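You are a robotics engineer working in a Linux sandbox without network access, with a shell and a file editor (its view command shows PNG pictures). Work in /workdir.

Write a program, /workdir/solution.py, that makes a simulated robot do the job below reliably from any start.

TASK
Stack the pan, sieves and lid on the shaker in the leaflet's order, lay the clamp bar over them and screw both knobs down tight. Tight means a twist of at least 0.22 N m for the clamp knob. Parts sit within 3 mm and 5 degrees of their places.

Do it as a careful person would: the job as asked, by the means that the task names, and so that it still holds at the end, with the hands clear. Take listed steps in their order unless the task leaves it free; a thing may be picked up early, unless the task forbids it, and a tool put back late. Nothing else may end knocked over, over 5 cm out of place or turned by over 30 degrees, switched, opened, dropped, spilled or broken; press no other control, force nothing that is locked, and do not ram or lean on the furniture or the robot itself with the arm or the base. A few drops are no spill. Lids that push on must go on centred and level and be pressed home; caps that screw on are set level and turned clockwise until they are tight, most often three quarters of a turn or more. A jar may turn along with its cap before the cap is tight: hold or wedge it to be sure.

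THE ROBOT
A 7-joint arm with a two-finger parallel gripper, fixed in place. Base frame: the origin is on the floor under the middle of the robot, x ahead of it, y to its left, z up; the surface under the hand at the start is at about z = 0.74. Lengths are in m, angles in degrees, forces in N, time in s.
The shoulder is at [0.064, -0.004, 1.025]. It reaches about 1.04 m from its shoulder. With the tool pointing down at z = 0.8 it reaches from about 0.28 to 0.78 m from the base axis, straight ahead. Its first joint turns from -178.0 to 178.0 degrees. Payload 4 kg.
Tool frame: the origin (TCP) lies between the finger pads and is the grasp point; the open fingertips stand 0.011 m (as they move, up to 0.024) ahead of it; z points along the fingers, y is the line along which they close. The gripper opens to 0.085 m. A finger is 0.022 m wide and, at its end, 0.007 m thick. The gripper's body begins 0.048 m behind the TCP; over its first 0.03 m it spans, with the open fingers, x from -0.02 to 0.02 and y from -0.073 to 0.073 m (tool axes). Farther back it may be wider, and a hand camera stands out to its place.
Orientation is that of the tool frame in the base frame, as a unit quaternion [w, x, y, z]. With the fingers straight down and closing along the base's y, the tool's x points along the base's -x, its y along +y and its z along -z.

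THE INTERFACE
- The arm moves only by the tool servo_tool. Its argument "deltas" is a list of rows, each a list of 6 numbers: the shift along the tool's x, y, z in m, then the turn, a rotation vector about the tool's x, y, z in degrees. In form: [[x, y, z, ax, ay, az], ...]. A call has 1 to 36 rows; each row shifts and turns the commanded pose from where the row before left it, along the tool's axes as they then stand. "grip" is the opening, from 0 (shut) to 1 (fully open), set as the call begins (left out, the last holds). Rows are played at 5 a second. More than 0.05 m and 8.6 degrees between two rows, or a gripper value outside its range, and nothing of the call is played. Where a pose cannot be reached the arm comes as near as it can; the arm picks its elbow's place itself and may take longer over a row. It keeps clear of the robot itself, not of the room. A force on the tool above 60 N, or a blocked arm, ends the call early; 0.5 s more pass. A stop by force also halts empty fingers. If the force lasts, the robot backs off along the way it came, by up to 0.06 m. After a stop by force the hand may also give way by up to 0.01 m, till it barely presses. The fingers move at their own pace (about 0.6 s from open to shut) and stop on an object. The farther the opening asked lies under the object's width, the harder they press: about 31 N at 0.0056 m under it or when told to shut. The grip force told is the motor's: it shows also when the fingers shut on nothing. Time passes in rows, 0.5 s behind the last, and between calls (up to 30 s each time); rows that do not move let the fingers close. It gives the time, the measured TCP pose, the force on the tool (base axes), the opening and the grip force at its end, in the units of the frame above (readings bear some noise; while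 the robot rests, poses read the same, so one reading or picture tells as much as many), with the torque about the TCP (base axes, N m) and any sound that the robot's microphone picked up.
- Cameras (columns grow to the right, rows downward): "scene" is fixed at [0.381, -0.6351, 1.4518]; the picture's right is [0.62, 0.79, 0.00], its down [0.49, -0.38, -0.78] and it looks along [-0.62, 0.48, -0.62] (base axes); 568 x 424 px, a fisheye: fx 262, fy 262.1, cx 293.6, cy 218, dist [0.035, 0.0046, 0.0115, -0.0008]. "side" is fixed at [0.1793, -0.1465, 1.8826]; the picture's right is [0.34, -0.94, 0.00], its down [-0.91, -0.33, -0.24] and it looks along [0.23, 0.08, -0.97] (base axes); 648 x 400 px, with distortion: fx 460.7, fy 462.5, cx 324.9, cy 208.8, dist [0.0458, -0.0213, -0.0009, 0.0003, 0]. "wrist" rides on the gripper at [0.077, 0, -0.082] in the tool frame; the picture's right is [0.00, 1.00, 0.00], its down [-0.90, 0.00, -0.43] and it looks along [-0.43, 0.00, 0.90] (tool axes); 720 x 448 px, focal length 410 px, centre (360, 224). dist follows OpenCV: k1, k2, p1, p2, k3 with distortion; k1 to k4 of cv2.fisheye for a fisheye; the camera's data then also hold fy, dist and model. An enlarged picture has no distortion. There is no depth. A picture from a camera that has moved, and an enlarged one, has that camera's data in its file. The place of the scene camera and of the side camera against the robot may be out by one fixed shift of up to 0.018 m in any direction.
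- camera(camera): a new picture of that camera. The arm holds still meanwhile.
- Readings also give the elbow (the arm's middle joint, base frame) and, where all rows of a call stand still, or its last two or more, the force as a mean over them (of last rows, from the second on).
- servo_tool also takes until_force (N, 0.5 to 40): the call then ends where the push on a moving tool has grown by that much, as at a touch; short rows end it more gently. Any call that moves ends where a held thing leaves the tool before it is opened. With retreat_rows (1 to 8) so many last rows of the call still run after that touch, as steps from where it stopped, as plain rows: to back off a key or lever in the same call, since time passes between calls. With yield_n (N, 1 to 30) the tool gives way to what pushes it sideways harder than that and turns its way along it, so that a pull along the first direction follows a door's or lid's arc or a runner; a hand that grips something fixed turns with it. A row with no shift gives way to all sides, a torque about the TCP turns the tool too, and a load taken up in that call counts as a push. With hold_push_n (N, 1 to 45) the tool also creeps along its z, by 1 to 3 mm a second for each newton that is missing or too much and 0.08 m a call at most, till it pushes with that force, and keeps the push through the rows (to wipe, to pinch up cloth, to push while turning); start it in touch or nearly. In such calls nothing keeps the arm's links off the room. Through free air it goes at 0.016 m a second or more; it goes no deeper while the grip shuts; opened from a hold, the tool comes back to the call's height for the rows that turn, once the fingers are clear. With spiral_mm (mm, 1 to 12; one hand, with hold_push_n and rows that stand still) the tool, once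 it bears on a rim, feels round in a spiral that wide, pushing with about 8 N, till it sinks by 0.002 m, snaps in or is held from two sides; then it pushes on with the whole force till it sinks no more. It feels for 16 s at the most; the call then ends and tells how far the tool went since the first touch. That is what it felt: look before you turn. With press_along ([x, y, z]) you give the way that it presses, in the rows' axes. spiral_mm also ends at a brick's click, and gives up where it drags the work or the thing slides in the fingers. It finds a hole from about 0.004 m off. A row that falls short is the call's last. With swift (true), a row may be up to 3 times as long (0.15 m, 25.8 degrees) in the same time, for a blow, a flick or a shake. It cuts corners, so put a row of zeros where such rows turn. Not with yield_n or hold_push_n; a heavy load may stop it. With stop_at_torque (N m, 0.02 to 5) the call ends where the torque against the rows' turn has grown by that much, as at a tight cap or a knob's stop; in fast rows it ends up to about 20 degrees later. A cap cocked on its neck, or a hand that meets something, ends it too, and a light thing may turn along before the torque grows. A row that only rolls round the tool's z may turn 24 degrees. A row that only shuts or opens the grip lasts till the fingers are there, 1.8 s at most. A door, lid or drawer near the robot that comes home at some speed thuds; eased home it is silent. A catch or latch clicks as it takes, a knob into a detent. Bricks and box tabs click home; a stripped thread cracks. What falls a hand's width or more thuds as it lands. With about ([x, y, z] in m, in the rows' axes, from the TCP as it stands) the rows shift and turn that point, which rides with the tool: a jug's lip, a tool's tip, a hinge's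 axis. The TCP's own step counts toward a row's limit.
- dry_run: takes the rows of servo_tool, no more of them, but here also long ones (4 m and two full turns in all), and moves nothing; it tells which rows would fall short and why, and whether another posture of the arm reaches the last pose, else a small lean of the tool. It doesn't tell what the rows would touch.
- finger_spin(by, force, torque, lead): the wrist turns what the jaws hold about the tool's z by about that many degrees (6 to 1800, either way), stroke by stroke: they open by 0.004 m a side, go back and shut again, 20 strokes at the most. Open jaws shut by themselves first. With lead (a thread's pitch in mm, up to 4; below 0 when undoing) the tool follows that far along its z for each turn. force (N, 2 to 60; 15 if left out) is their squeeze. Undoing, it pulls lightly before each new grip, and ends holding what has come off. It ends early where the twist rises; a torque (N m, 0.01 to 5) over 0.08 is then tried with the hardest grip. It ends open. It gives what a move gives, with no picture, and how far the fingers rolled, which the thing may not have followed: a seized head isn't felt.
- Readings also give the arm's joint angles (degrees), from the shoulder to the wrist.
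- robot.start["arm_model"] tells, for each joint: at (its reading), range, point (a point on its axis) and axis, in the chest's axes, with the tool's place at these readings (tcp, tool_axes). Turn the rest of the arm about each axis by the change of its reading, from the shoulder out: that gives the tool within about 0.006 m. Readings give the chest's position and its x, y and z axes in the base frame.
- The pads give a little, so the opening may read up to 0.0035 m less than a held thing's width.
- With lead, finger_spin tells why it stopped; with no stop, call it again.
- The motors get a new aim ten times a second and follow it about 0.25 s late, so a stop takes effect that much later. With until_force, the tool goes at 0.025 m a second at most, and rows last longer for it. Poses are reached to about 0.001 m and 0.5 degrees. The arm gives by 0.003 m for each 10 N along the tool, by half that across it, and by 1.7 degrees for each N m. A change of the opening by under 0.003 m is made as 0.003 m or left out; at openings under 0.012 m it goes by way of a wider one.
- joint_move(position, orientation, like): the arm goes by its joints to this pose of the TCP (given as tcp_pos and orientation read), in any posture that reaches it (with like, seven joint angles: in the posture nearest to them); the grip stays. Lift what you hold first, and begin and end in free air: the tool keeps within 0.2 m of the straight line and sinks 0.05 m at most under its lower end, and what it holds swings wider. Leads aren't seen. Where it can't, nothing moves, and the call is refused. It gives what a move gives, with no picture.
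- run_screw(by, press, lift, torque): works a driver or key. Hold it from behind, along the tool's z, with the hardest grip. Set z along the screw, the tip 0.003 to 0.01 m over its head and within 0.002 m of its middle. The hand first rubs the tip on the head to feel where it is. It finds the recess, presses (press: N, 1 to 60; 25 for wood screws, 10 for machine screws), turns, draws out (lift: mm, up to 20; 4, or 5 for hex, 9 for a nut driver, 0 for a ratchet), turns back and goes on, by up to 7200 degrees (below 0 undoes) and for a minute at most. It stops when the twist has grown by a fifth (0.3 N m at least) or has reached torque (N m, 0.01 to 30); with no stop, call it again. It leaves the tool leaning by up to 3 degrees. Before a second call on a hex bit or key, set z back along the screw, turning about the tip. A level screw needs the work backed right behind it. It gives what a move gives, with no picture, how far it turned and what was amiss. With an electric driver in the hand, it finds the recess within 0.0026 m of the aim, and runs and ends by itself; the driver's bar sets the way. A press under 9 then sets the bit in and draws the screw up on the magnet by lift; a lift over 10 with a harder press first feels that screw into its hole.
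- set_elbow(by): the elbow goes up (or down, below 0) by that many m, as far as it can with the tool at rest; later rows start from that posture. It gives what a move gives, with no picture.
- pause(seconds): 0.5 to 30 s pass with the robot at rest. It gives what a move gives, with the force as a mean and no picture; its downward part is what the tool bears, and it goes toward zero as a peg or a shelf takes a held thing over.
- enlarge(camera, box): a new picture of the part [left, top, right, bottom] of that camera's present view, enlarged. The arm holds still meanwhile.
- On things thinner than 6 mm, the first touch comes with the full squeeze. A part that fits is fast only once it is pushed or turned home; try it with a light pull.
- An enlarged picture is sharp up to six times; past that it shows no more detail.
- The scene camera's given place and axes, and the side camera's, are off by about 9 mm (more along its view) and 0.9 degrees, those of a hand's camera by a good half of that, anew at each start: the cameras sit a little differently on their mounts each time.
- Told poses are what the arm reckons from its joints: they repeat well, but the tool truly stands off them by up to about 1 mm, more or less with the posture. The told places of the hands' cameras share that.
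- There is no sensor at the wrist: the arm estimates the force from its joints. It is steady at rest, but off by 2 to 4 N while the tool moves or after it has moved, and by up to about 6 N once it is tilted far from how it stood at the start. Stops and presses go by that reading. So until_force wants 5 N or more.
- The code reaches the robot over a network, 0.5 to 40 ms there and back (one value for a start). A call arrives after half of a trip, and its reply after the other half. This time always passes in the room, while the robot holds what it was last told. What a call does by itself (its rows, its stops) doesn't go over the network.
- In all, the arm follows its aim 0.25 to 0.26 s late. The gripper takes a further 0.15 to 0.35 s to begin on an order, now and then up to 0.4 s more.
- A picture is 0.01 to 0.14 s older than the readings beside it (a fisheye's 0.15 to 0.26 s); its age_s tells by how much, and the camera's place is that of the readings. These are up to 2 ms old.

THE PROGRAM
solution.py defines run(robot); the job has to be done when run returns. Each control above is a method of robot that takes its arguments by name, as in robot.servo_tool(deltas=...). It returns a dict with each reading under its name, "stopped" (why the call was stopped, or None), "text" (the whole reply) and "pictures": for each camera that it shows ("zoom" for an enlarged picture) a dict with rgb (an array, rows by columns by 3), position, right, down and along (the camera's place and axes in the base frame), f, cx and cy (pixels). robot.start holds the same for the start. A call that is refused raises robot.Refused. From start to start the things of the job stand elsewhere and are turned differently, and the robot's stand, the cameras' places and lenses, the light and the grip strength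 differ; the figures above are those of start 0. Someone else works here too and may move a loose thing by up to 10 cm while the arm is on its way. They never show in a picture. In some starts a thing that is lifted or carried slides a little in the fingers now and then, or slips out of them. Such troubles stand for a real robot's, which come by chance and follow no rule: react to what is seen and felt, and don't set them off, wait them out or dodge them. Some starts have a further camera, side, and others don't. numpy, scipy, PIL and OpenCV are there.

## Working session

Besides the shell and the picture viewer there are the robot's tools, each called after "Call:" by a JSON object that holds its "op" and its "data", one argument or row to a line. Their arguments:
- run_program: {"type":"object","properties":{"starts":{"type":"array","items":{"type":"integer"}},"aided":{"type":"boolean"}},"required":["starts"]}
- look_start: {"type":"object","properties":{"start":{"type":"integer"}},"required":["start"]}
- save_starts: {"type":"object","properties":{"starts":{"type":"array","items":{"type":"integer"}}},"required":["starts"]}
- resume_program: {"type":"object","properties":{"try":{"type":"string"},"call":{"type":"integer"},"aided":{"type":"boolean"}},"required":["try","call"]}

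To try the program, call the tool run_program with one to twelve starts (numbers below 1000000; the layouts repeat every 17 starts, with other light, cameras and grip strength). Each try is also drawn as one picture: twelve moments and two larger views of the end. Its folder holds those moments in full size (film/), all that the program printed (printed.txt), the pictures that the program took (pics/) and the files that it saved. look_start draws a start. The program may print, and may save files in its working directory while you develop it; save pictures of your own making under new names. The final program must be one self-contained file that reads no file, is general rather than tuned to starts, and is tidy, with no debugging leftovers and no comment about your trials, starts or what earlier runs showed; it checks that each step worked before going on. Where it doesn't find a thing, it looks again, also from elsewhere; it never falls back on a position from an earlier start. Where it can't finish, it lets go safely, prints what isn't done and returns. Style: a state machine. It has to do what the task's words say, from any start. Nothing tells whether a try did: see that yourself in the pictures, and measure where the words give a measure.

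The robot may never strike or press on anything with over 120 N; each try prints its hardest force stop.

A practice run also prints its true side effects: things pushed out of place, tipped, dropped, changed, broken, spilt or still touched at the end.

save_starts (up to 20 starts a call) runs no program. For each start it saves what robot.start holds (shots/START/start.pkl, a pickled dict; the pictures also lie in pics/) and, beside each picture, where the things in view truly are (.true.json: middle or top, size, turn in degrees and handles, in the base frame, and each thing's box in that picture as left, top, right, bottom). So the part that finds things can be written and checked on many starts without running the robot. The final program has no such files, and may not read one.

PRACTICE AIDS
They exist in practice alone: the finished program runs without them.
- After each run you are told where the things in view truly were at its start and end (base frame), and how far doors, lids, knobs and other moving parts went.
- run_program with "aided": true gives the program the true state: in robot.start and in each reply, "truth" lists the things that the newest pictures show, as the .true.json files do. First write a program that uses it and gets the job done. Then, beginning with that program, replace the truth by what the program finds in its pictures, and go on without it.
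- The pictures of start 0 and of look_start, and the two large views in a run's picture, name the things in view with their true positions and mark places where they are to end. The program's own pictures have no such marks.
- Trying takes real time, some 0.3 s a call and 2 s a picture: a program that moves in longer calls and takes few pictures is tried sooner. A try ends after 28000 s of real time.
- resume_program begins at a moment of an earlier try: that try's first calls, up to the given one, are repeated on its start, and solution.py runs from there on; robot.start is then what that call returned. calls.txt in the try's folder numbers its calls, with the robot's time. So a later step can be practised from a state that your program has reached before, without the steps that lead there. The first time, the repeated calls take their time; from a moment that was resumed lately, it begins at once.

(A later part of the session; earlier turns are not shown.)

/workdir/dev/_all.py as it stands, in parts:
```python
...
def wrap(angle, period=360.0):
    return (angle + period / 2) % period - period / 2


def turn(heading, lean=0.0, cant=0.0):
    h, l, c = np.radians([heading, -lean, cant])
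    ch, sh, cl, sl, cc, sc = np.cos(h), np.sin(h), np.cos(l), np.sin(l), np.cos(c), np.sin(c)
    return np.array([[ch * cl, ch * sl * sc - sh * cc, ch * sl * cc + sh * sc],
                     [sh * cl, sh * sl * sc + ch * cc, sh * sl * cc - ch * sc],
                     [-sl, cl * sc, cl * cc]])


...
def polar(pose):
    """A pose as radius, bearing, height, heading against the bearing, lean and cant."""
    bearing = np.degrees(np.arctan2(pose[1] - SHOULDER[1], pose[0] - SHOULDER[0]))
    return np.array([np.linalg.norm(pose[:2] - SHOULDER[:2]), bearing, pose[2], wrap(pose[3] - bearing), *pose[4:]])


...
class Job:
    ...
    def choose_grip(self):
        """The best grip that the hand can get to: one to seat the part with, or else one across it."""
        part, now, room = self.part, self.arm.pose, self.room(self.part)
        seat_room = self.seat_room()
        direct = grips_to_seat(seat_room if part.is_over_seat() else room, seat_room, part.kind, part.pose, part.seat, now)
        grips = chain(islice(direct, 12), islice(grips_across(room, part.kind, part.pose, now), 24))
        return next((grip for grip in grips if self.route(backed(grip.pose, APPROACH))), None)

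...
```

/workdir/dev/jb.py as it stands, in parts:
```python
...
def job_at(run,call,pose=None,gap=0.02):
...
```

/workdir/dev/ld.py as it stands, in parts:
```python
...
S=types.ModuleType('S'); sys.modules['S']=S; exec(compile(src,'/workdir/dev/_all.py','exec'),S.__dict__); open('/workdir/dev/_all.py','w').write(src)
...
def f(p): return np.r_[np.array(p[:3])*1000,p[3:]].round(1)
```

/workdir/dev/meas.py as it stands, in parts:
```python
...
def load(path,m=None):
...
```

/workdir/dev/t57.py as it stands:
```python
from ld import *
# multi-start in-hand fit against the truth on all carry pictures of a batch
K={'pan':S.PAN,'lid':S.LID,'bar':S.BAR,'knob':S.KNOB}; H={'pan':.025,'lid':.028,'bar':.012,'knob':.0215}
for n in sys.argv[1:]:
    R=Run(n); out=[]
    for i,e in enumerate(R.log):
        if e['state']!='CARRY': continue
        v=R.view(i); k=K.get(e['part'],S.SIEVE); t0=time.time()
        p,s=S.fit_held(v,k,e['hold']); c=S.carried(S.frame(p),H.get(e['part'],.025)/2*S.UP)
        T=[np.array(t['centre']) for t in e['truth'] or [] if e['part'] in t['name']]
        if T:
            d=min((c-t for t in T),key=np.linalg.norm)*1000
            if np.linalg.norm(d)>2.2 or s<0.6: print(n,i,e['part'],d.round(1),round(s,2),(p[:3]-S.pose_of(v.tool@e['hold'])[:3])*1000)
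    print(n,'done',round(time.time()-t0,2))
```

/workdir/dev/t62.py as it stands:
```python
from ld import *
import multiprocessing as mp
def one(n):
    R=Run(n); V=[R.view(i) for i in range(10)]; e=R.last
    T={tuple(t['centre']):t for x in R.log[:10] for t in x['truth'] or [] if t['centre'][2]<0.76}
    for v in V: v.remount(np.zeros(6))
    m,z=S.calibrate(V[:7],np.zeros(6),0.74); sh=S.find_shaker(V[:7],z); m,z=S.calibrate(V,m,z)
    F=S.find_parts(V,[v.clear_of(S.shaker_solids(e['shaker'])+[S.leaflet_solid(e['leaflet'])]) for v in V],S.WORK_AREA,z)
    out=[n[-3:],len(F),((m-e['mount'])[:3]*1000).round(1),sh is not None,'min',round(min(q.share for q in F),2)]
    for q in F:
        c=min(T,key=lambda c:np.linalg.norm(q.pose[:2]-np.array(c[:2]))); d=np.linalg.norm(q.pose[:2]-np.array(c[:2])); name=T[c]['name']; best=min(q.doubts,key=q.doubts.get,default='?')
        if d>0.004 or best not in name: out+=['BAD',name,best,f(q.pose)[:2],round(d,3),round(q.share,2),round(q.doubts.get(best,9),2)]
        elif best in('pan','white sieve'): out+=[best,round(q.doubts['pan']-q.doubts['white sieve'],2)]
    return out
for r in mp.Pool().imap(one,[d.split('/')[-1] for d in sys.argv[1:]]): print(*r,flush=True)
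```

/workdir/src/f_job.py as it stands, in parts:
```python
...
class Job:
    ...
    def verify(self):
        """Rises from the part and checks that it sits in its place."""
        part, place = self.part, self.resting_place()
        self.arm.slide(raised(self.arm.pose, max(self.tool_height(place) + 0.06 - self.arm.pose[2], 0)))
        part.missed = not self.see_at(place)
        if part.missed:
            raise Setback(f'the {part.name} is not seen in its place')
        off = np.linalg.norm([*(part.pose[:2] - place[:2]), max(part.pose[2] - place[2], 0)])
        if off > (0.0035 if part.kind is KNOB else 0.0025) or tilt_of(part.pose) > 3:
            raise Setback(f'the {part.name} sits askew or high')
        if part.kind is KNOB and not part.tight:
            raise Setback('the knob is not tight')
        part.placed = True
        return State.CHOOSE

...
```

View /workdir/v/a.png

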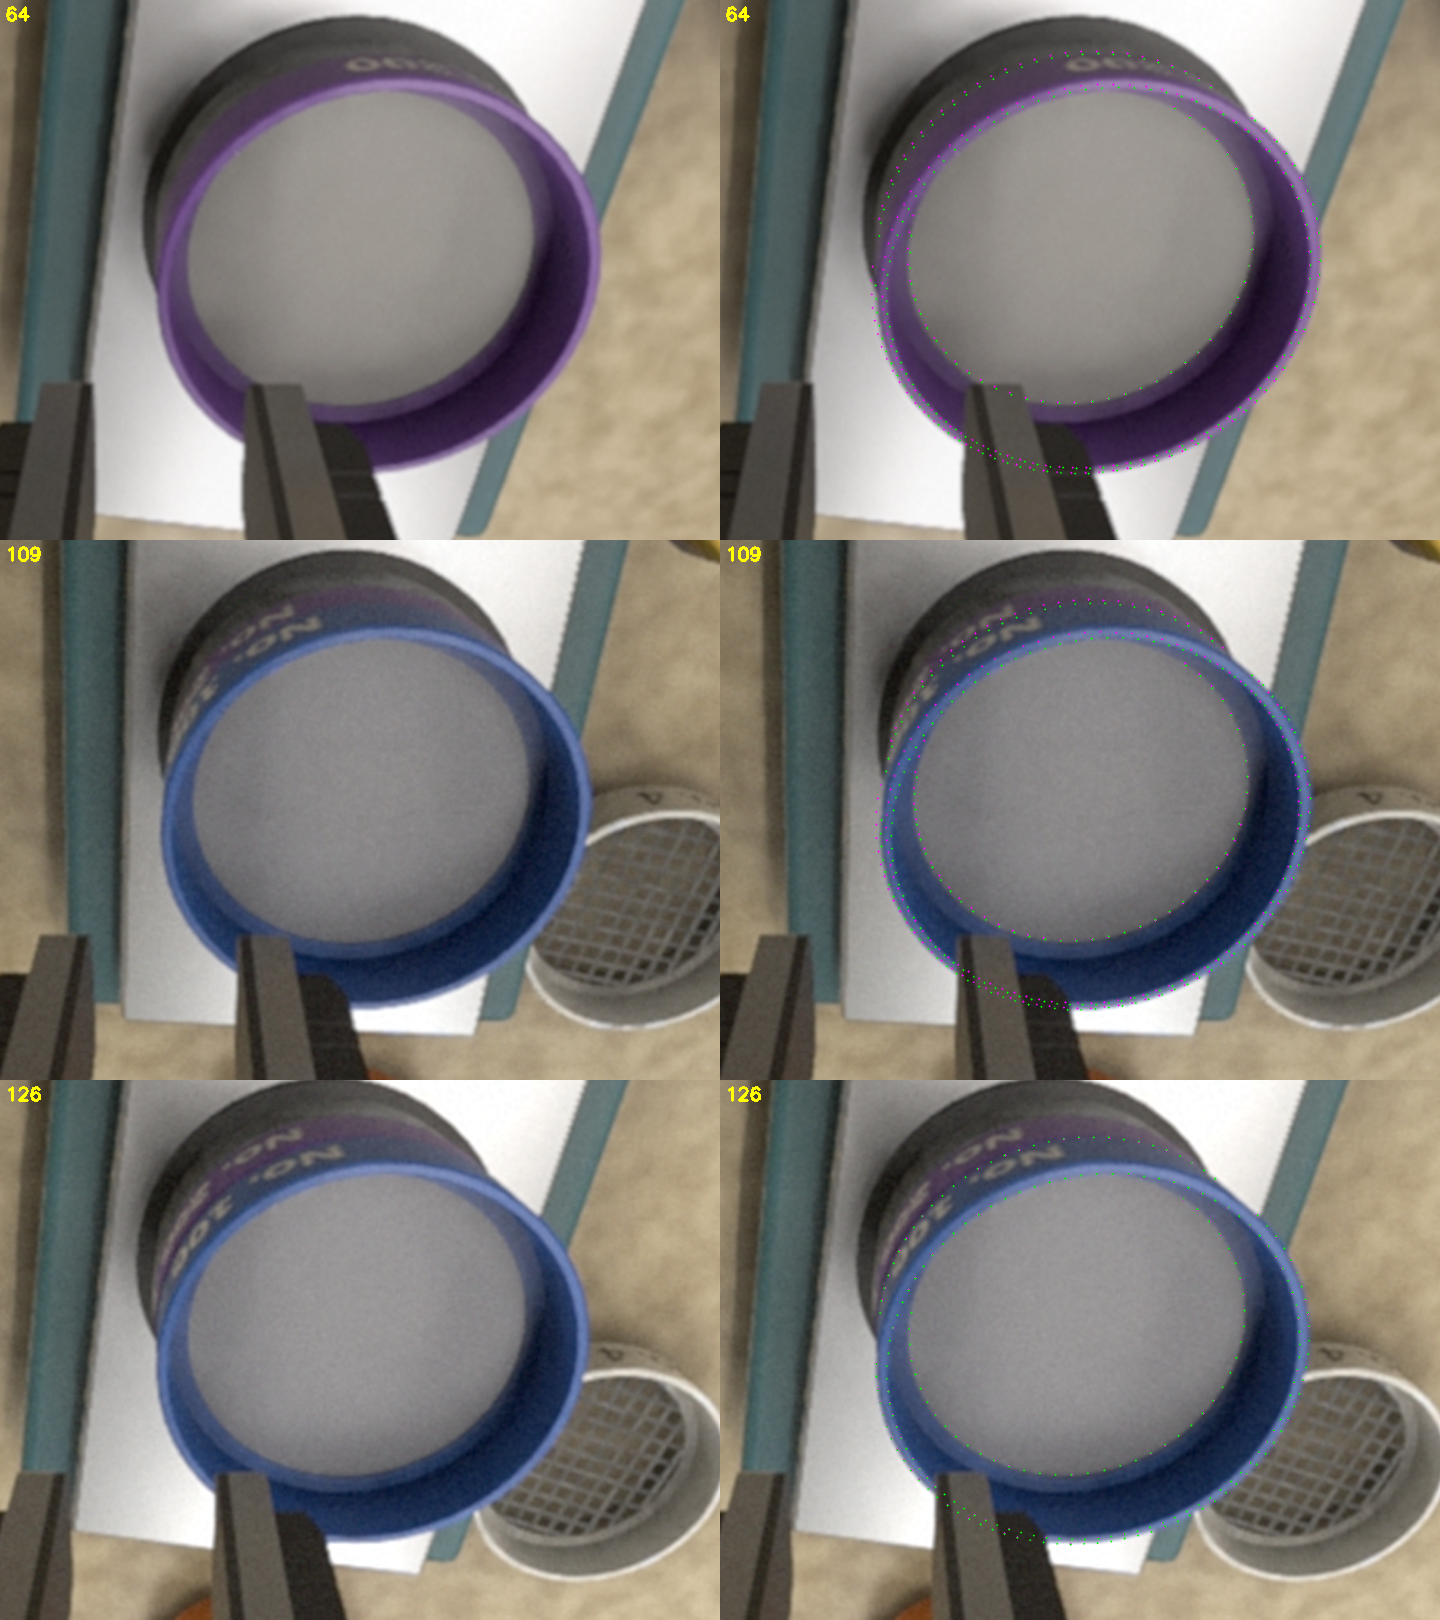

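```bash
cd /workdir/dev; sed -i 's/or tilt_of(part.pose) > 3:/or tilt_of(part.pose) > 4:/' ../src/f_job.py; python3 t57.py 032_start135 032_start136 032_start137 032_start141 032_start142 032_start143; python3 t62.py ../runs/032_start13[5-9] ../runs/032_start14[0-4] ../runs/026_start13*; cd ..; ./mk.sh
```

```text
032_start135 66 knob [-0.8 -0.3  2.4] 0.81 [-0.3121 -1.1699  1.4525]
032_start135 done 0.24
032_start136 done 0.23
032_start137 done 0.25
032_start141 done 0.23
032_start142 done 0.21
032_start143 done 0.24
135 14 [ 0.  0. -0.] True min 0.5 white sieve 1.02 pan -0.9 BAD clamp bar knob [915.5 129. ] 0.288 0.53 0.0 BAD yellow sieve knob [ 253.1 -726.6] 0.335 0.5 0.0
136 12 [0. 0. 0.] True min 0.58 white sieve 1.2 pan -1.13
137 12 [-0. -0. -0.] True min 0.61 white sieve 1.2 pan -1.2
138 12 [ 0.  0. -0.] True min 0.6 white sieve 1.12 pan -1.16
139 12 [0. 0. 0.] True min 0.63 white sieve 1.2 pan -1.2
140 12 [ 0. -0.  0.] True min 0.61 white sieve 1.2 pan -1.2
141 12 [ 0.  0. -0.] True min 0.55 white sieve 1.2 pan -1.2
142 12 [ 0. -0. -0.] True min 0.59 white sieve 1.2 pan -1.2
143 12 [ 0. -0. -0.] True min 0.59 white sieve 1.2 pan -1.17
144 12 [-0.  0.  0.] True min 0.6 white sieve 1.2 pan -1.18
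130 13 [ 0. -0.  0.] True min 0.5 white sieve 1.2 pan -1.2 BAD green sieve knob [941.1 526.3] 0.457 0.5 0.0
131 12 [ 0. -0. -0.] True min 0.51 white sieve 1.19 pan -0.86
132 12 [-0. -0. -0.] True min 0.59 white sieve 1.08 pan -1.2
133 12 [-0. -0. -0.] True min 0.61 white sieve 1.2 pan -1.09
134 12 [ 0. -0.  0.] True min 0.61 white sieve 1.2 pan -1.07
1778 solution.py
```

Call:
{"op": "run_program", "data": {
  "starts": [157,158,159,160,161,162,163,164,165,166,167,168]
}}

```text
start 157: the program ran to its end; ended at 1003 s after 331 calls; force stops 0; side effects: none; picture: runs/039_start157/film.png
truly, at the start (base frame, m): catch pan middle [0.586, 0.073, 0.752], turned -13.0 degrees; purple sieve middle [0.385, 0.315, 0.752], turned 26.0 degrees; blue sieve middle [0.542, -0.405, 0.752], turned -156.0 degrees; green sieve middle [0.647, 0.204, 0.752], turned 81.0 degrees; yellow sieve middle [0.416, -0.492, 0.752], turned 87.0 degrees; orange sieve middle [0.537, 0.249, 0.752], turned -79.0 degrees; red sieve middle [0.563, -0.264, 0.752], turned -39.0 degrees; white sieve middle [0.37, 0.13, 0.752], turned 61.0 degrees; sieve lid middle [0.374, -0.369, 0.754], turned 89.0 degrees; clamp bar middle [0.742, -0.141, 0.746], turned -138.0 degrees; clamp knob middle [0.35, -0.01, 0.75], turned 147.0 degrees; clamp knob middle [0.606, -0.167, 0.75], turned -105.0 degrees
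truly, at the end (base frame, m): catch pan middle [0.491, -0.1, 0.808], turned -77.0 degrees; purple sieve middle [0.49, -0.1, 0.826], turned -107.0 degrees; blue sieve middle [0.49, -0.1, 0.844], turned 158.0 degrees; green sieve middle [0.491, -0.101, 0.862], turned -19.0 degrees; yellow sieve middle [0.49, -0.101, 0.88], turned 73.0 degrees; orange sieve middle [0.49, -0.1, 0.898], turned -145.0 degrees; red sieve middle [0.489, -0.101, 0.916], turned -49.0 degrees; white sieve middle [0.49, -0.101, 0.934], turned 1.0 degrees; sieve lid middle [0.49, -0.1, 0.953], turned 124.0 degrees; clamp bar middle [0.49, -0.101, 0.957], turned 90.0 degrees; clamp knob middle [0.49, -0.025, 0.973], turned -166.0 degrees; clamp knob middle [0.49, -0.175, 0.973], turned 173.0 degrees
#233 VERIFY bar - the bar sits askew or high

start 158: the program ran to its end; ended at 1066 s after 349 calls; force stops 0; side effects: none; picture: runs/039_start158/film.png
truly, at the start (base frame, m): catch pan middle [0.725, 0.11, 0.752], turned -81.0 degrees; purple sieve middle [0.59, 0.1, 0.752], turned 83.0 degrees; blue sieve middle [0.446, -0.09, 0.752], turned -177.0 degrees; green sieve middle [0.727, 0.245, 0.752], turned -78.0 degrees; yellow sieve middle [0.502, -0.477, 0.752], turned 45.0 degrees; orange sieve middle [0.746, -0.035, 0.752], turned 115.0 degrees; red sieve middle [0.801, -0.438, 0.752], turned -119.0 degrees; white sieve middle [0.435, 0.036, 0.752], turned 34.0 degrees; sieve lid middle [0.586, -0.354, 0.754], turned -78.0 degrees; clamp bar middle [0.785, -0.232, 0.746], turned -92.0 degrees; clamp knob middle [0.433, -0.203, 0.75], turned -63.0 degrees; clamp knob middle [0.579, 0.261, 0.75], turned -163.0 degrees
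truly, at the end (base frame, m): catch pan middle [0.591, -0.1, 0.808], turned -177.0 degrees; purple sieve middle [0.591, -0.1, 0.826], turned -14.0 degrees; blue sieve middle [0.59, -0.1, 0.844], turned 83.0 degrees; green sieve middle [0.591, -0.101, 0.862], turned 177.0 degrees; yellow sieve middle [0.59, -0.1, 0.88], turned 27.0 degrees; orange sieve middle [0.59, -0.1, 0.898], turned 78.0 degrees; red sieve middle [0.59, -0.1, 0.916], turned -118.0 degrees; white sieve middle [0.59, -0.1, 0.934], turned -10.0 degrees; sieve lid middle [0.59, -0.1, 0.953], turned -55.0 degrees; clamp bar middle [0.591, -0.099, 0.957], turned -90.0 degrees; clamp knob middle [0.59, -0.025, 0.973], turned -96.0 degrees; clamp knob middle [0.59, -0.175, 0.973], turned 124.0 degrees
#31 PICK pan - slip z94
#92 PICK blue sieve - slip z51

start 159: the program ran to its end; ended at 948 s after 302 calls; force stops 0; side effects: none; picture: runs/039_start159/film.png
truly, at the start (base frame, m): catch pan middle [0.669, 0.069, 0.752], turned -155.0 degrees; purple sieve middle [0.43, 0.131, 0.752], turned 51.0 degrees; blue sieve middle [0.761, -0.168, 0.752], turned 161.0 degrees; green sieve middle [0.706, 0.225, 0.752], turned 116.0 degrees; yellow sieve middle [0.446, -0.572, 0.752], turned 32.0 degrees; orange sieve middle [0.543, 0.269, 0.752], turned -98.0 degrees; red sieve middle [0.572, -0.448, 0.752], turned 178.0 degrees; white sieve middle [0.406, -0.033, 0.752], turned -11.0 degrees; sieve lid middle [0.687, -0.313, 0.754], turned 108.0 degrees; clamp bar middle [0.66, -0.108, 0.746], turned -88.0 degrees; clamp knob middle [0.368, -0.343, 0.75], turned -104.0 degrees; clamp knob middle [0.412, -0.256, 0.75], turned 33.0 degrees
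truly, at the end (base frame, m): catch pan middle [0.54, -0.151, 0.808], turned 139.0 degrees; purple sieve middle [0.54, -0.151, 0.826], turned -60.0 degrees; blue sieve middle [0.54, -0.152, 0.844], turned 70.0 degrees; green sieve middle [0.54, -0.152, 0.862], turned 18.0 degrees; yellow sieve middle [0.54, -0.152, 0.88], turned 8.0 degrees; orange sieve middle [0.54, -0.152, 0.898], turned -170.0 degrees; red sieve middle [0.54, -0.152, 0.916], turned 179.0 degrees; white sieve middle [0.539, -0.152, 0.934], turned -38.0 degrees; sieve lid middle [0.539, -0.151, 0.953], turned 120.0 degrees; clamp bar middle [0.541, -0.151, 0.957], turned -90.0 degrees; clamp knob middle [0.54, -0.225, 0.973], turned -120.0 degrees; clamp knob middle [0.54, -0.075, 0.973], turned -43.0 degrees

start 160: the program ran to its end; ended at 971 s after 317 calls; force stops 0; side effects: none; picture: runs/039_start160/film.png
truly, at the start (base frame, m): catch pan middle [0.55, -0.073, 0.752], turned 80.0 degrees; purple sieve middle [0.475, 0.144, 0.752], turned -134.0 degrees; blue sieve middle [0.432, -0.468, 0.752], turned -167.0 degrees; green sieve middle [0.592, 0.065, 0.752], turned 5.0 degrees; yellow sieve middle [0.318, -0.381, 0.752], turned 16.0 degrees; orange sieve middle [0.502, 0.313, 0.752], turned 15.0 degrees; red sieve middle [0.574, -0.442, 0.752], turned -96.0 degrees; white sieve middle [0.289, -0.1, 0.752], turned -34.0 degrees; sieve lid middle [0.481, -0.316, 0.754], turned -20.0 degrees; clamp bar middle [0.654, -0.24, 0.746], turned 86.0 degrees; clamp knob middle [0.36, -0.293, 0.75], turned -179.0 degrees; clamp knob middle [0.368, 0.156, 0.75], turned 66.0 degrees
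truly, at the end (base frame, m): catch pan middle [0.44, -0.101, 0.808], turned 31.0 degrees; purple sieve middle [0.44, -0.101, 0.826], turned 116.0 degrees; blue sieve middle [0.44, -0.101, 0.844], turned 157.0 degrees; green sieve middle [0.44, -0.101, 0.862], turned -85.0 degrees; yellow sieve middle [0.44, -0.101, 0.88], turned 2.0 degrees; orange sieve middle [0.439, -0.1, 0.898], turned -63.0 degrees; red sieve middle [0.44, -0.1, 0.916], turned -95.0 degrees; white sieve middle [0.44, -0.101, 0.934], turned -39.0 degrees; sieve lid middle [0.439, -0.1, 0.953], turned 3.0 degrees; clamp bar middle [0.439, -0.101, 0.957], turned 90.0 degrees; clamp knob middle [0.44, -0.025, 0.973], turned -174.0 degrees; clamp knob middle [0.44, -0.175, 0.973], turned -14.0 degrees

start 161: the program ran to its end; ended at 989 s after 316 calls; force stops 0; side effects: none; picture: runs/039_start161/film.png
truly, at the start (base frame, m): catch pan middle [0.685, 0.104, 0.752], turned -91.0 degrees; purple sieve middle [0.419, 0.066, 0.752], turned -32.0 degrees; blue sieve middle [0.672, -0.388, 0.752], turned -2.0 degrees; green sieve middle [0.44, 0.354, 0.752], turned 166.0 degrees; yellow sieve middle [0.403, -0.373, 0.752], turned -117.0 degrees; orange sieve middle [0.593, 0.299, 0.752], turned 1.0 degrees; red sieve middle [0.762, -0.153, 0.752], turned -21.0 degrees; white sieve middle [0.477, 0.236, 0.752], turned -20.0 degrees; sieve lid middle [0.523, -0.405, 0.754], turned -1.0 degrees; clamp bar middle [0.647, -0.191, 0.746], turned 91.0 degrees; clamp knob middle [0.481, -0.286, 0.75], turned -5.0 degrees; clamp knob middle [0.59, 0.19, 0.75], turned -153.0 degrees
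truly, at the end (base frame, m): catch pan middle [0.541, 0.0, 0.808], turned -43.0 degrees; purple sieve middle [0.54, 0.0, 0.826], turned -129.0 degrees; blue sieve middle [0.541, 0.0, 0.844], turned -86.0 degrees; green sieve middle [0.541, 0.0, 0.862], turned -158.0 degrees; yellow sieve middle [0.54, 0.0, 0.88], turned -3.0 degrees; orange sieve middle [0.54, 0.0, 0.898], turned 15.0 degrees; red sieve middle [0.54, 0.001, 0.916], turned 15.0 degrees; white sieve middle [0.54, 0.0, 0.934], turned -13.0 degrees; sieve lid middle [0.54, 0.0, 0.953], turned 41.0 degrees; clamp bar middle [0.54, 0.0, 0.957], turned 90.0 degrees; clamp knob middle [0.54, 0.075, 0.973], turned -46.0 degrees; clamp knob middle [0.54, -0.075, 0.973], turned 122.0 degrees

start 162: the program ran to its end; ended at 1006 s after 324 calls; force stops 0; side effects: none; picture: runs/039_start162/film.png
truly, at the start (base frame, m): catch pan middle [0.476, -0.022, 0.752], turned 82.0 degrees; purple sieve middle [0.314, 0.152, 0.752], turned -75.0 degrees; blue sieve middle [0.545, -0.331, 0.752], turned 168.0 degrees; green sieve middle [0.536, 0.166, 0.752], turned 94.0 degrees; yellow sieve middle [0.308, -0.609, 0.752], turned -162.0 degrees; orange sieve middle [0.429, 0.137, 0.752], turned -94.0 degrees; red sieve middle [0.514, -0.58, 0.752], turned 65.0 degrees; white sieve middle [0.304, -0.274, 0.752], turned -91.0 degrees; sieve lid middle [0.326, -0.457, 0.754], turned -65.0 degrees; clamp bar middle [0.654, -0.214, 0.746], turned 10.0 degrees; clamp knob middle [0.541, -0.461, 0.75], turned -23.0 degrees; clamp knob middle [0.294, 0.017, 0.75], turned -70.0 degrees
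truly, at the end (base frame, m): catch pan middle [0.441, -0.201, 0.808], turned 27.0 degrees; purple sieve middle [0.44, -0.201, 0.826], turned 171.0 degrees; blue sieve middle [0.44, -0.201, 0.844], turned 114.0 degrees; green sieve middle [0.44, -0.201, 0.862], turned -2.0 degrees; yellow sieve middle [0.44, -0.201, 0.88], turned -173.0 degrees; orange sieve middle [0.44, -0.201, 0.898], turned -156.0 degrees; red sieve middle [0.441, -0.201, 0.916], turned 119.0 degrees; white sieve middle [0.44, -0.201, 0.934], turned -80.0 degrees; sieve lid middle [0.441, -0.2, 0.953], turned -34.0 degrees; clamp bar middle [0.44, -0.201, 0.957], turned -90.0 degrees; clamp knob middle [0.44, -0.275, 0.973], turned -81.0 degrees; clamp knob middle [0.44, -0.125, 0.973], turned -119.0 degrees
#220 PICK bar - slip z106

start 163: the program ran to its end; ended at 970 s after 307 calls; force stops 0; side effects: none; picture: runs/039_start163/film.png
truly, at the start (base frame, m): catch pan middle [0.455, 0.161, 0.752], turned 74.0 degrees; purple sieve middle [0.578, 0.228, 0.752], turned -109.0 degrees; blue sieve middle [0.582, -0.246, 0.752], turned 77.0 degrees; green sieve middle [0.718, -0.046, 0.752], turned -71.0 degrees; yellow sieve middle [0.379, -0.455, 0.752], turned -148.0 degrees; orange sieve middle [0.612, 0.394, 0.752], turned 150.0 degrees; red sieve middle [0.717, -0.45, 0.752], turned -39.0 degrees; white sieve middle [0.389, -0.133, 0.752], turned -34.0 degrees; sieve lid middle [0.577, -0.439, 0.754], turned 143.0 degrees; clamp bar middle [0.726, -0.215, 0.746], turned 43.0 degrees; clamp knob middle [0.44, -0.241, 0.75], turned 3.0 degrees; clamp knob middle [0.447, 0.254, 0.75], turned 52.0 degrees
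truly, at the end (base frame, m): catch pan middle [0.54, -0.051, 0.808], turned -21.0 degrees; purple sieve middle [0.54, -0.051, 0.826], turned 143.0 degrees; blue sieve middle [0.541, -0.051, 0.844], turned 16.0 degrees; green sieve middle [0.541, -0.05, 0.862], turned -149.0 degrees; yellow sieve middle [0.54, -0.05, 0.88], turned -160.0 degrees; orange sieve middle [0.541, -0.05, 0.898], turned 71.0 degrees; red sieve middle [0.541, -0.05, 0.916], turned -37.0 degrees; white sieve middle [0.54, -0.05, 0.934], turned -46.0 degrees; sieve lid middle [0.54, -0.05, 0.953], turned 179.0 degrees; clamp bar middle [0.54, -0.051, 0.957], turned -90.0 degrees; clamp knob middle [0.54, 0.025, 0.973], turned 22.0 degrees; clamp knob middle [0.54, -0.125, 0.973], turned -54.0 degrees

start 164: the program ran to its end; ended at 955 s after 304 calls; force stops 0; side effects: none; picture: runs/039_start164/film.png
truly, at the start (base frame, m): catch pan middle [0.619, 0.031, 0.752], turned 48.0 degrees; purple sieve middle [0.328, 0.254, 0.752], turned 43.0 degrees; blue sieve middle [0.741, -0.126, 0.752], turned -157.0 degrees; green sieve middle [0.61, 0.212, 0.752], turned -74.0 degrees; yellow sieve middle [0.372, -0.558, 0.752], turned -80.0 degrees; orange sieve middle [0.473, 0.137, 0.752], turned 73.0 degrees; red sieve middle [0.76, -0.259, 0.752], turned -103.0 degrees; white sieve middle [0.358, 0.083, 0.752], turned -173.0 degrees; sieve lid middle [0.4, -0.285, 0.754], turned 157.0 degrees; clamp bar middle [0.599, -0.313, 0.746], turned -78.0 degrees; clamp knob middle [0.355, -0.187, 0.75], turned -28.0 degrees; clamp knob middle [0.645, -0.152, 0.75], turned -69.0 degrees
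truly, at the end (base frame, m): catch pan middle [0.49, -0.15, 0.808], turned -13.0 degrees; purple sieve middle [0.49, -0.149, 0.826], turned -91.0 degrees; blue sieve middle [0.489, -0.15, 0.844], turned 125.0 degrees; green sieve middle [0.489, -0.15, 0.862], turned -177.0 degrees; yellow sieve middle [0.489, -0.15, 0.88], turned -99.0 degrees; orange sieve middle [0.489, -0.15, 0.898], turned 14.0 degrees; red sieve middle [0.49, -0.15, 0.916], turned -60.0 degrees; white sieve middle [0.489, -0.15, 0.934], turned 134.0 degrees; sieve lid middle [0.489, -0.15, 0.953], turned -107.0 degrees; clamp bar middle [0.489, -0.15, 0.957], turned -90.0 degrees; clamp knob middle [0.49, -0.075, 0.973], turned -53.0 degrees; clamp knob middle [0.49, -0.225, 0.973], turned -129.0 degrees

start 165: the program ran to its end; ended at 969 s after 303 calls; force stops 0; side effects: none; picture: runs/039_start165/film.png
truly, at the start (base frame, m): catch pan middle [0.556, 0.107, 0.752], turned -143.0 degrees; purple sieve middle [0.229, -0.082, 0.752], turned 81.0 degrees; blue sieve middle [0.482, -0.305, 0.752], turned -117.0 degrees; green sieve middle [0.534, 0.236, 0.752], turned -100.0 degrees; yellow sieve middle [0.258, -0.377, 0.752], turned -148.0 degrees; orange sieve middle [0.294, 0.166, 0.752], turned -91.0 degrees; red sieve middle [0.662, -0.206, 0.752], turned -14.0 degrees; white sieve middle [0.336, 0.048, 0.752], turned -71.0 degrees; sieve lid middle [0.392, -0.429, 0.754], turned -70.0 degrees; clamp bar middle [0.566, -0.505, 0.746], turned -170.0 degrees; clamp knob middle [0.263, -0.235, 0.75], turned 154.0 degrees; clamp knob middle [0.534, -0.18, 0.75], turned -164.0 degrees
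truly, at the end (base frame, m): catch pan middle [0.39, -0.151, 0.808], turned 151.0 degrees; purple sieve middle [0.39, -0.151, 0.826], turned 28.0 degrees; blue sieve middle [0.39, -0.151, 0.844], turned -166.0 degrees; green sieve middle [0.39, -0.151, 0.862], turned 157.0 degrees; yellow sieve middle [0.391, -0.151, 0.88], turned -149.0 degrees; orange sieve middle [0.39, -0.151, 0.898], turned -179.0 degrees; red sieve middle [0.39, -0.151, 0.916], turned -38.0 degrees; white sieve middle [0.39, -0.151, 0.934], turned -112.0 degrees; sieve lid middle [0.39, -0.151, 0.953], turned -45.0 degrees; clamp bar middle [0.39, -0.151, 0.957], turned 91.0 degrees; clamp knob middle [0.39, -0.075, 0.973], turned 141.0 degrees; clamp knob middle [0.39, -0.225, 0.973], turned 175.0 degrees

start 166: the program ran to its end; ended at 985 s after 308 calls; force stops 0; side effects: none; picture: runs/039_start166/film.png
truly, at the start (base frame, m): catch pan middle [0.525, 0.371, 0.752], turned 103.0 degrees; purple sieve middle [0.222, 0.029, 0.752], turned -12.0 degrees; blue sieve middle [0.282, -0.202, 0.752], turned 176.0 degrees; green sieve middle [0.314, 0.154, 0.752], turned -7.0 degrees; yellow sieve middle [0.292, -0.329, 0.752], turned -138.0 degrees; orange sieve middle [0.365, 0.262, 0.752], turned -102.0 degrees; red sieve middle [0.557, -0.43, 0.752], turned 127.0 degrees; white sieve middle [0.246, 0.281, 0.752], turned 157.0 degrees; sieve lid middle [0.389, -0.449, 0.754], turned 96.0 degrees; clamp bar middle [0.569, -0.24, 0.746], turned -86.0 degrees; clamp knob middle [0.184, -0.169, 0.75], turned -175.0 degrees; clamp knob middle [0.502, 0.084, 0.75], turned 78.0 degrees
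truly, at the end (base frame, m): catch pan middle [0.391, 0.0, 0.808], turned 13.0 degrees; purple sieve middle [0.391, 0.0, 0.826], turned -72.0 degrees; blue sieve middle [0.391, 0.0, 0.844], turned 134.0 degrees; green sieve middle [0.39, 0.0, 0.862], turned -118.0 degrees; yellow sieve middle [0.39, 0.0, 0.88], turned -15.0 degrees; orange sieve middle [0.39, 0.0, 0.898], turned -103.0 degrees; red sieve middle [0.39, -0.001, 0.916], turned 128.0 degrees; white sieve middle [0.39, 0.0, 0.934], turned 67.0 degrees; sieve lid middle [0.389, 0.0, 0.953], turned 150.0 degrees; clamp bar middle [0.39, 0.0, 0.957], turned 90.0 degrees; clamp knob middle [0.39, -0.075, 0.973], turned -174.0 degrees; clamp knob middle [0.39, 0.075, 0.973], turned 30.0 degrees

start 167: the program ran to its end; ended at 994 s after 318 calls; force stops 0; side effects: none; picture: runs/039_start167/film.png
truly, at the start (base frame, m): catch pan middle [0.373, 0.401, 0.752], turned 83.0 degrees; purple sieve middle [0.246, 0.322, 0.752], turned 46.0 degrees; blue sieve middle [0.673, -0.267, 0.752], turned 89.0 degrees; green sieve middle [0.53, 0.268, 0.752], turned -130.0 degrees; yellow sieve middle [0.475, -0.203, 0.752], turned -89.0 degrees; orange sieve middle [0.399, 0.163, 0.752], turned -103.0 degrees; red sieve middle [0.43, -0.429, 0.752], turned -121.0 degrees; white sieve middle [0.256, 0.087, 0.752], turned -20.0 degrees; sieve lid middle [0.308, -0.372, 0.754], turned 90.0 degrees; clamp bar middle [0.601, -0.025, 0.746], turned -137.0 degrees; clamp knob middle [0.626, -0.15, 0.75], turned -135.0 degrees; clamp knob middle [0.239, 0.21, 0.75], turned 97.0 degrees
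truly, at the end (base frame, m): catch pan middle [0.391, -0.05, 0.808], turned -25.0 degrees; purple sieve middle [0.39, -0.05, 0.826], turned -98.0 degrees; blue sieve middle [0.389, -0.05, 0.844], turned 18.0 degrees; green sieve middle [0.39, -0.05, 0.862], turned 122.0 degrees; yellow sieve middle [0.39, -0.05, 0.88], turned -125.0 degrees; orange sieve middle [0.39, -0.05, 0.898], turned -170.0 degrees; red sieve middle [0.39, -0.049, 0.916], turned -114.0 degrees; white sieve middle [0.389, -0.049, 0.934], turned -93.0 degrees; sieve lid middle [0.389, -0.049, 0.953], turned 138.0 degrees; clamp bar middle [0.391, -0.05, 0.957], turned 89.0 degrees; clamp knob middle [0.39, 0.025, 0.973], turned -163.0 degrees; clamp knob middle [0.39, -0.125, 0.973], turned -7.0 degrees

start 168: the program ran to its end; ended at 1101 s after 364 calls; force stops 0; side effects: none; picture: runs/039_start168/film.png
truly, at the start (base frame, m): catch pan middle [0.605, 0.136, 0.752], turned 54.0 degrees; purple sieve middle [0.341, 0.398, 0.752], turned 17.0 degrees; blue sieve middle [0.468, -0.235, 0.752], turned 43.0 degrees; green sieve middle [0.531, 0.313, 0.752], turned -114.0 degrees; yellow sieve middle [0.598, -0.234, 0.752], turned -86.0 degrees; orange sieve middle [0.342, 0.052, 0.752], turned 139.0 degrees; red sieve middle [0.778, -0.202, 0.752], turned -67.0 degrees; white sieve middle [0.391, 0.231, 0.752], turned 41.0 degrees; sieve lid middle [0.47, -0.42, 0.754], turned -12.0 degrees; clamp bar middle [0.738, -0.013, 0.746], turned -180.0 degrees; clamp knob middle [0.363, -0.148, 0.75], turned 87.0 degrees; clamp knob middle [0.65, 0.242, 0.75], turned -85.0 degrees
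truly, at the end (base frame, m): catch pan middle [0.491, 0.0, 0.808], turned -17.0 degrees; purple sieve middle [0.491, 0.0, 0.826], turned 46.0 degrees; blue sieve middle [0.491, 0.0, 0.844], turned 156.0 degrees; green sieve middle [0.491, -0.001, 0.862], turned 133.0 degrees; yellow sieve middle [0.49, 0.0, 0.88], turned 19.0 degrees; orange sieve middle [0.49, 0.0, 0.898], turned -172.0 degrees; red sieve middle [0.49, 0.0, 0.916], turned -73.0 degrees; white sieve middle [0.491, 0.0, 0.934], turned 39.0 degrees; sieve lid middle [0.49, 0.0, 0.953], turned 36.0 degrees; clamp bar middle [0.491, 0.0, 0.957], turned 90.0 degrees; clamp knob middle [0.49, -0.075, 0.973], turned 66.0 degrees; clamp knob middle [0.49, 0.075, 0.973], turned -89.0 degrees
#118 CARRY yellow sieve - slip z115
#174 PICK red sieve - slip z94
#213 PICK white sieve - slip z52
```

```bash
cd /workdir; grep -B3 -A2 'bar sits askew' runs/039_start157/out.txt | cut -c1-140; cat dev/jb.py; cd dev; cat > t75.py <<'E'
from ld import *
import os,json
rows={}
for d in sorted(glob.glob('/workdir/runs/03[279]_*')):
    s=int(d.split('start')[1])%17
    if s in rows or not os.path.exists(d+'/log.pkl'): continue
    L=pickle.load(open(d+'/log.pkl','rb')); e=[x for x in L if x['parts']][0]
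    rows[s]=e
for s,e in sorted(rows.items()):
    P={}
    for p in e['parts']: P.setdefault(p[0].split()[-1],[]).append(p[1])
    b=P['bar'][0]; r=lambda p: np.hypot(*p[:2]) if p is not None else 0
    print(s,'shaker',f(e['shaker'])[:2],'bar',f(b)[:2],'rel',(f(b)-f(e['shaker']))[:2],'r %.2f'%r(b),'ang %.0f'%abs(S.wrap(S.polar(b)[3],180)),*[f"{k} {min(map(r,v)):.2f}-{max(map(r,v)):.2f}" for k,v in P.items() if k!='bar'])
E
python3 t75.py
```

```text
   #232 servo 6  t464 [ 488.8 -100.7 1036.7  -89.2   -2.1    0.3] g46.7 [ 0.3 -0.1 -2.4] [ -6  19  12  86  -6  76 -70]  
   #233 pic 51
  seated bar [ 0.2  3.2 -4.8 -0.4 -0.9 -0.4] 0.77
  !! the bar sits askew or high
  verify err bar [ 0.2  3.2 -4.8 -0.4 -0.9 -0.4]
RECOVER bar
from ld import *
K=dict(SIEVE=S.SIEVE,PAN=S.PAN,LID=S.LID,BAR=S.BAR,KNOB=S.KNOB)
class FakeArm:
    def __init__(s,pose,gap): s.set(pose); s.gap=gap
    def set(s,pose): s.pose=np.array(pose,float); s.tool=S.frame(s.pose)
def job_at(run,call,pose=None,gap=0.02):
    snaps=pickle.load(open(glob.glob(f'/workdir/runs/{run}')[0]+'/snaps.pkl','rb'))
    name,d,parts,at=pickle.loads(snaps[call])
    j=S.Job.__new__(S.Job); j.__dict__.update(d); j.grip=S.Grip(**j.grip) if isinstance(j.grip,dict) else None
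    j.parts=[S.Part(**{k:v for k,v in {'colour':S.GREY,**p,'kind':K[p['kind']]}.items() if k in S.Part.__dataclass_fields__}) for p in parts]
    j.part=None if at is None else j.parts[at]
    j.arm=FakeArm(pose if pose is not None else [0.45,0,1.1,0,0,0],gap)
    return j,name
0 shaker [ 390.4 -100.2] bar [ 663.4 -222.9] rel [ 273.  -122.7] r 0.70 ang 1 pan 0.50-0.50 sieve 0.26-0.64 lid 0.55-0.55 knob 0.29-0.63
1 shaker [489.8  -0.2] bar [ 815.5 -188.3] rel [ 325.7 -188.1] r 0.84 ang 86 pan 0.53-0.53 sieve 0.38-0.70 lid 0.51-0.51 knob 0.32-0.71
2 shaker [ 389.3 -100.8] bar [ 574.3 -245. ] rel [ 185.  -144.2] r 0.62 ang 59 pan 0.55-0.55 sieve 0.26-0.63 lid 0.67-0.67 knob 0.42-0.59
3 shaker [ 540.1 -150.7] bar [ 648.5 -281.4] rel [ 108.4 -130.7] r 0.71 ang 83 pan 0.44-0.44 sieve 0.52-0.91 lid 0.48-0.48 knob 0.45-0.72
4 shaker [ 489.4 -100.2] bar [ 741.5 -140.5] rel [252.1 -40.3] r 0.75 ang 53 pan 0.59-0.59 sieve 0.39-0.68 lid 0.53-0.53 knob 0.35-0.63
5 shaker [ 590.7 -100.6] bar [ 785.  -232.6] rel [ 194.3 -132. ] r 0.82 ang 74 pan 0.73-0.73 sieve 0.44-0.91 lid 0.68-0.68 knob 0.48-0.64
6 shaker [ 539.9 -150.5] bar [ 659.6 -108.4] rel [119.7  42.1] r 0.67 ang 78 pan 0.67-0.67 sieve 0.41-0.78 lid 0.75-0.75 knob 0.48-0.50
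7 shaker [ 440.7 -100.4] bar [ 654.8 -240.1] rel [ 214.1 -139.7] r 0.70 ang 72 pan 0.56-0.56 sieve 0.31-0.73 lid 0.58-0.58 knob 0.40-0.46
8 shaker [539.2  -0.3] bar [ 645.3 -190.8] rel [ 106.1 -190.5] r 0.67 ang 71 pan 0.69-0.69 sieve 0.42-0.78 lid 0.66-0.66 knob 0.56-0.62
9 shaker [ 440.1 -200.1] bar [ 654.6 -214.1] rel [214.5 -14. ] r 0.69 ang 30 pan 0.48-0.48 sieve 0.35-0.78 lid 0.56-0.56 knob 0.29-0.71
10 shaker [541.3 -49.7] bar [ 728.  -214.4] rel [ 186.7 -164.7] r 0.76 ang 61 pan 0.48-0.48 sieve 0.41-0.85 lid 0.73-0.73 knob 0.50-0.52
11 shaker [ 489.1 -148.7] bar [ 596.8 -311.5] rel [ 107.7 -162.8] r 0.67 ang 48 pan 0.62-0.62 sieve 0.37-0.80 lid 0.49-0.49 knob 0.40-0.66
12 shaker [ 389.1 -150.5] bar [ 563.1 -504.5] rel [ 174. -354.] r 0.76 ang 55 pan 0.57-0.57 sieve 0.24-0.69 lid 0.58-0.58 knob 0.35-0.56
13 shaker [389.7  -0.1] bar [ 568.8 -240.2] rel [ 179.1 -240.1] r 0.62 ang 61 pan 0.64-0.64 sieve 0.22-0.70 lid 0.59-0.59 knob 0.25-0.51
14 shaker [389.4 -50.6] bar [599.9 -26.1] rel [210.5  24.5] r 0.60 ang 46 pan 0.55-0.55 sieve 0.27-0.72 lid 0.48-0.48 knob 0.32-0.64
15 shaker [489.7   0.1] bar [738.  -12.5] rel [248.3 -12.6] r 0.74 ang 1 pan 0.62-0.62 sieve 0.35-0.80 lid 0.63-0.63 knob 0.39-0.69
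16 shaker [440.1 -50.4] bar [698.1 -60.7] rel [258.  -10.3] r 0.70 ang 72 pan 0.61-0.61 sieve 0.33-0.84 lid 0.52-0.52 knob 0.33-0.37
```

```bash
cd /workdir/dev; cat > t76.py <<'E'
from jb import *
import multiprocessing as mp
snaps=pickle.load(open('/workdir/runs/039_start158/snaps.pkl','rb'))
def at(name):
    for c,s in snaps.items():
        st,d,parts,i=pickle.loads(s)
        if i is not None and parts[i]['name']==name and st in('LOCATE','PICK'): return c
def one(a):
    name,r,ang=a; j,_=job_at('039_start158',at(name),gap=0.046); b=-22
    j.part.pose=np.r_[r*S.turn(b)[:2,0],j.bench,b+ang,0,0]
    for p in j.parts:
        if p is not j.part and not p.placed and np.linalg.norm(p.pose[:2]-j.part.pose[:2])<0.12: p.pose=None
    g=j.choose_grip()
    return '     -    ' if g is None else '%s%3.0f/%3.0f  '%('X' if g.across else ' ',g.pose[4],g.pose[5])
with mp.Pool() as P:
    for name,angs in (('bar',(0,40,60,70,80,90,100,110,120)),('knob',(0,30)),('lid',(0,)),('red sieve',(0,))):
        for r in (0.8,0.84,0.86,0.88,0.9,0.93,0.96,0.99)[0 if name=='bar' else 4:]: print(name,r,*P.map(one,[(name,r,a) for a in angs]),flush=True)
E
python3 t76.py
```

```text
bar 0.8   10/  0     10/  0     10/  0     -0/ -5     -0/ -5      0/  5     -0/  5     -0/  5     10/ -0  
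bar 0.84   20/  0     20/  0     28/  0     28/ -5     10/-10      0/ 15     10/ 10     20/  5     28/ -0  
bar 0.86   20/  0     20/  0     28/ -5      0/-15     -0/-15      0/ 15     -0/ 15     36/  5     36/  0  
bar 0.88   20/  0     28/  0     36/ -5     20/-15        -          -       20/ 15     28/ 10     36/  5  
bar 0.9   28/ -0     36/  0     36/-10     28/-15        -          -          -       28/ 15     28/ 10  
bar 0.93   28/ -0     36/ -5     36/-15        -          -          -          -          -       36/ 15  
bar 0.96   36/  0     36/-15        -          -          -          -          -          -          -    
bar 0.99 X 40/ -0        -          -          -          -          -          -          -          -    
knob 0.9   28/ -0     28/  0  
knob 0.93   28/ -0     36/  0  
knob 0.96   36/  0   X 36/ -0  
knob 0.99 X 40/ -0   X 40/  0  
lid 0.9   28/  0  
lid 0.93   28/  0  
lid 0.96   36/  0  
lid 0.99 X 44/  0  
red sieve 0.9   20/ -0  
red sieve 0.93   28/  0  
red sieve 0.96   36/  0  
red sieve 0.99 X 44/  0  
```

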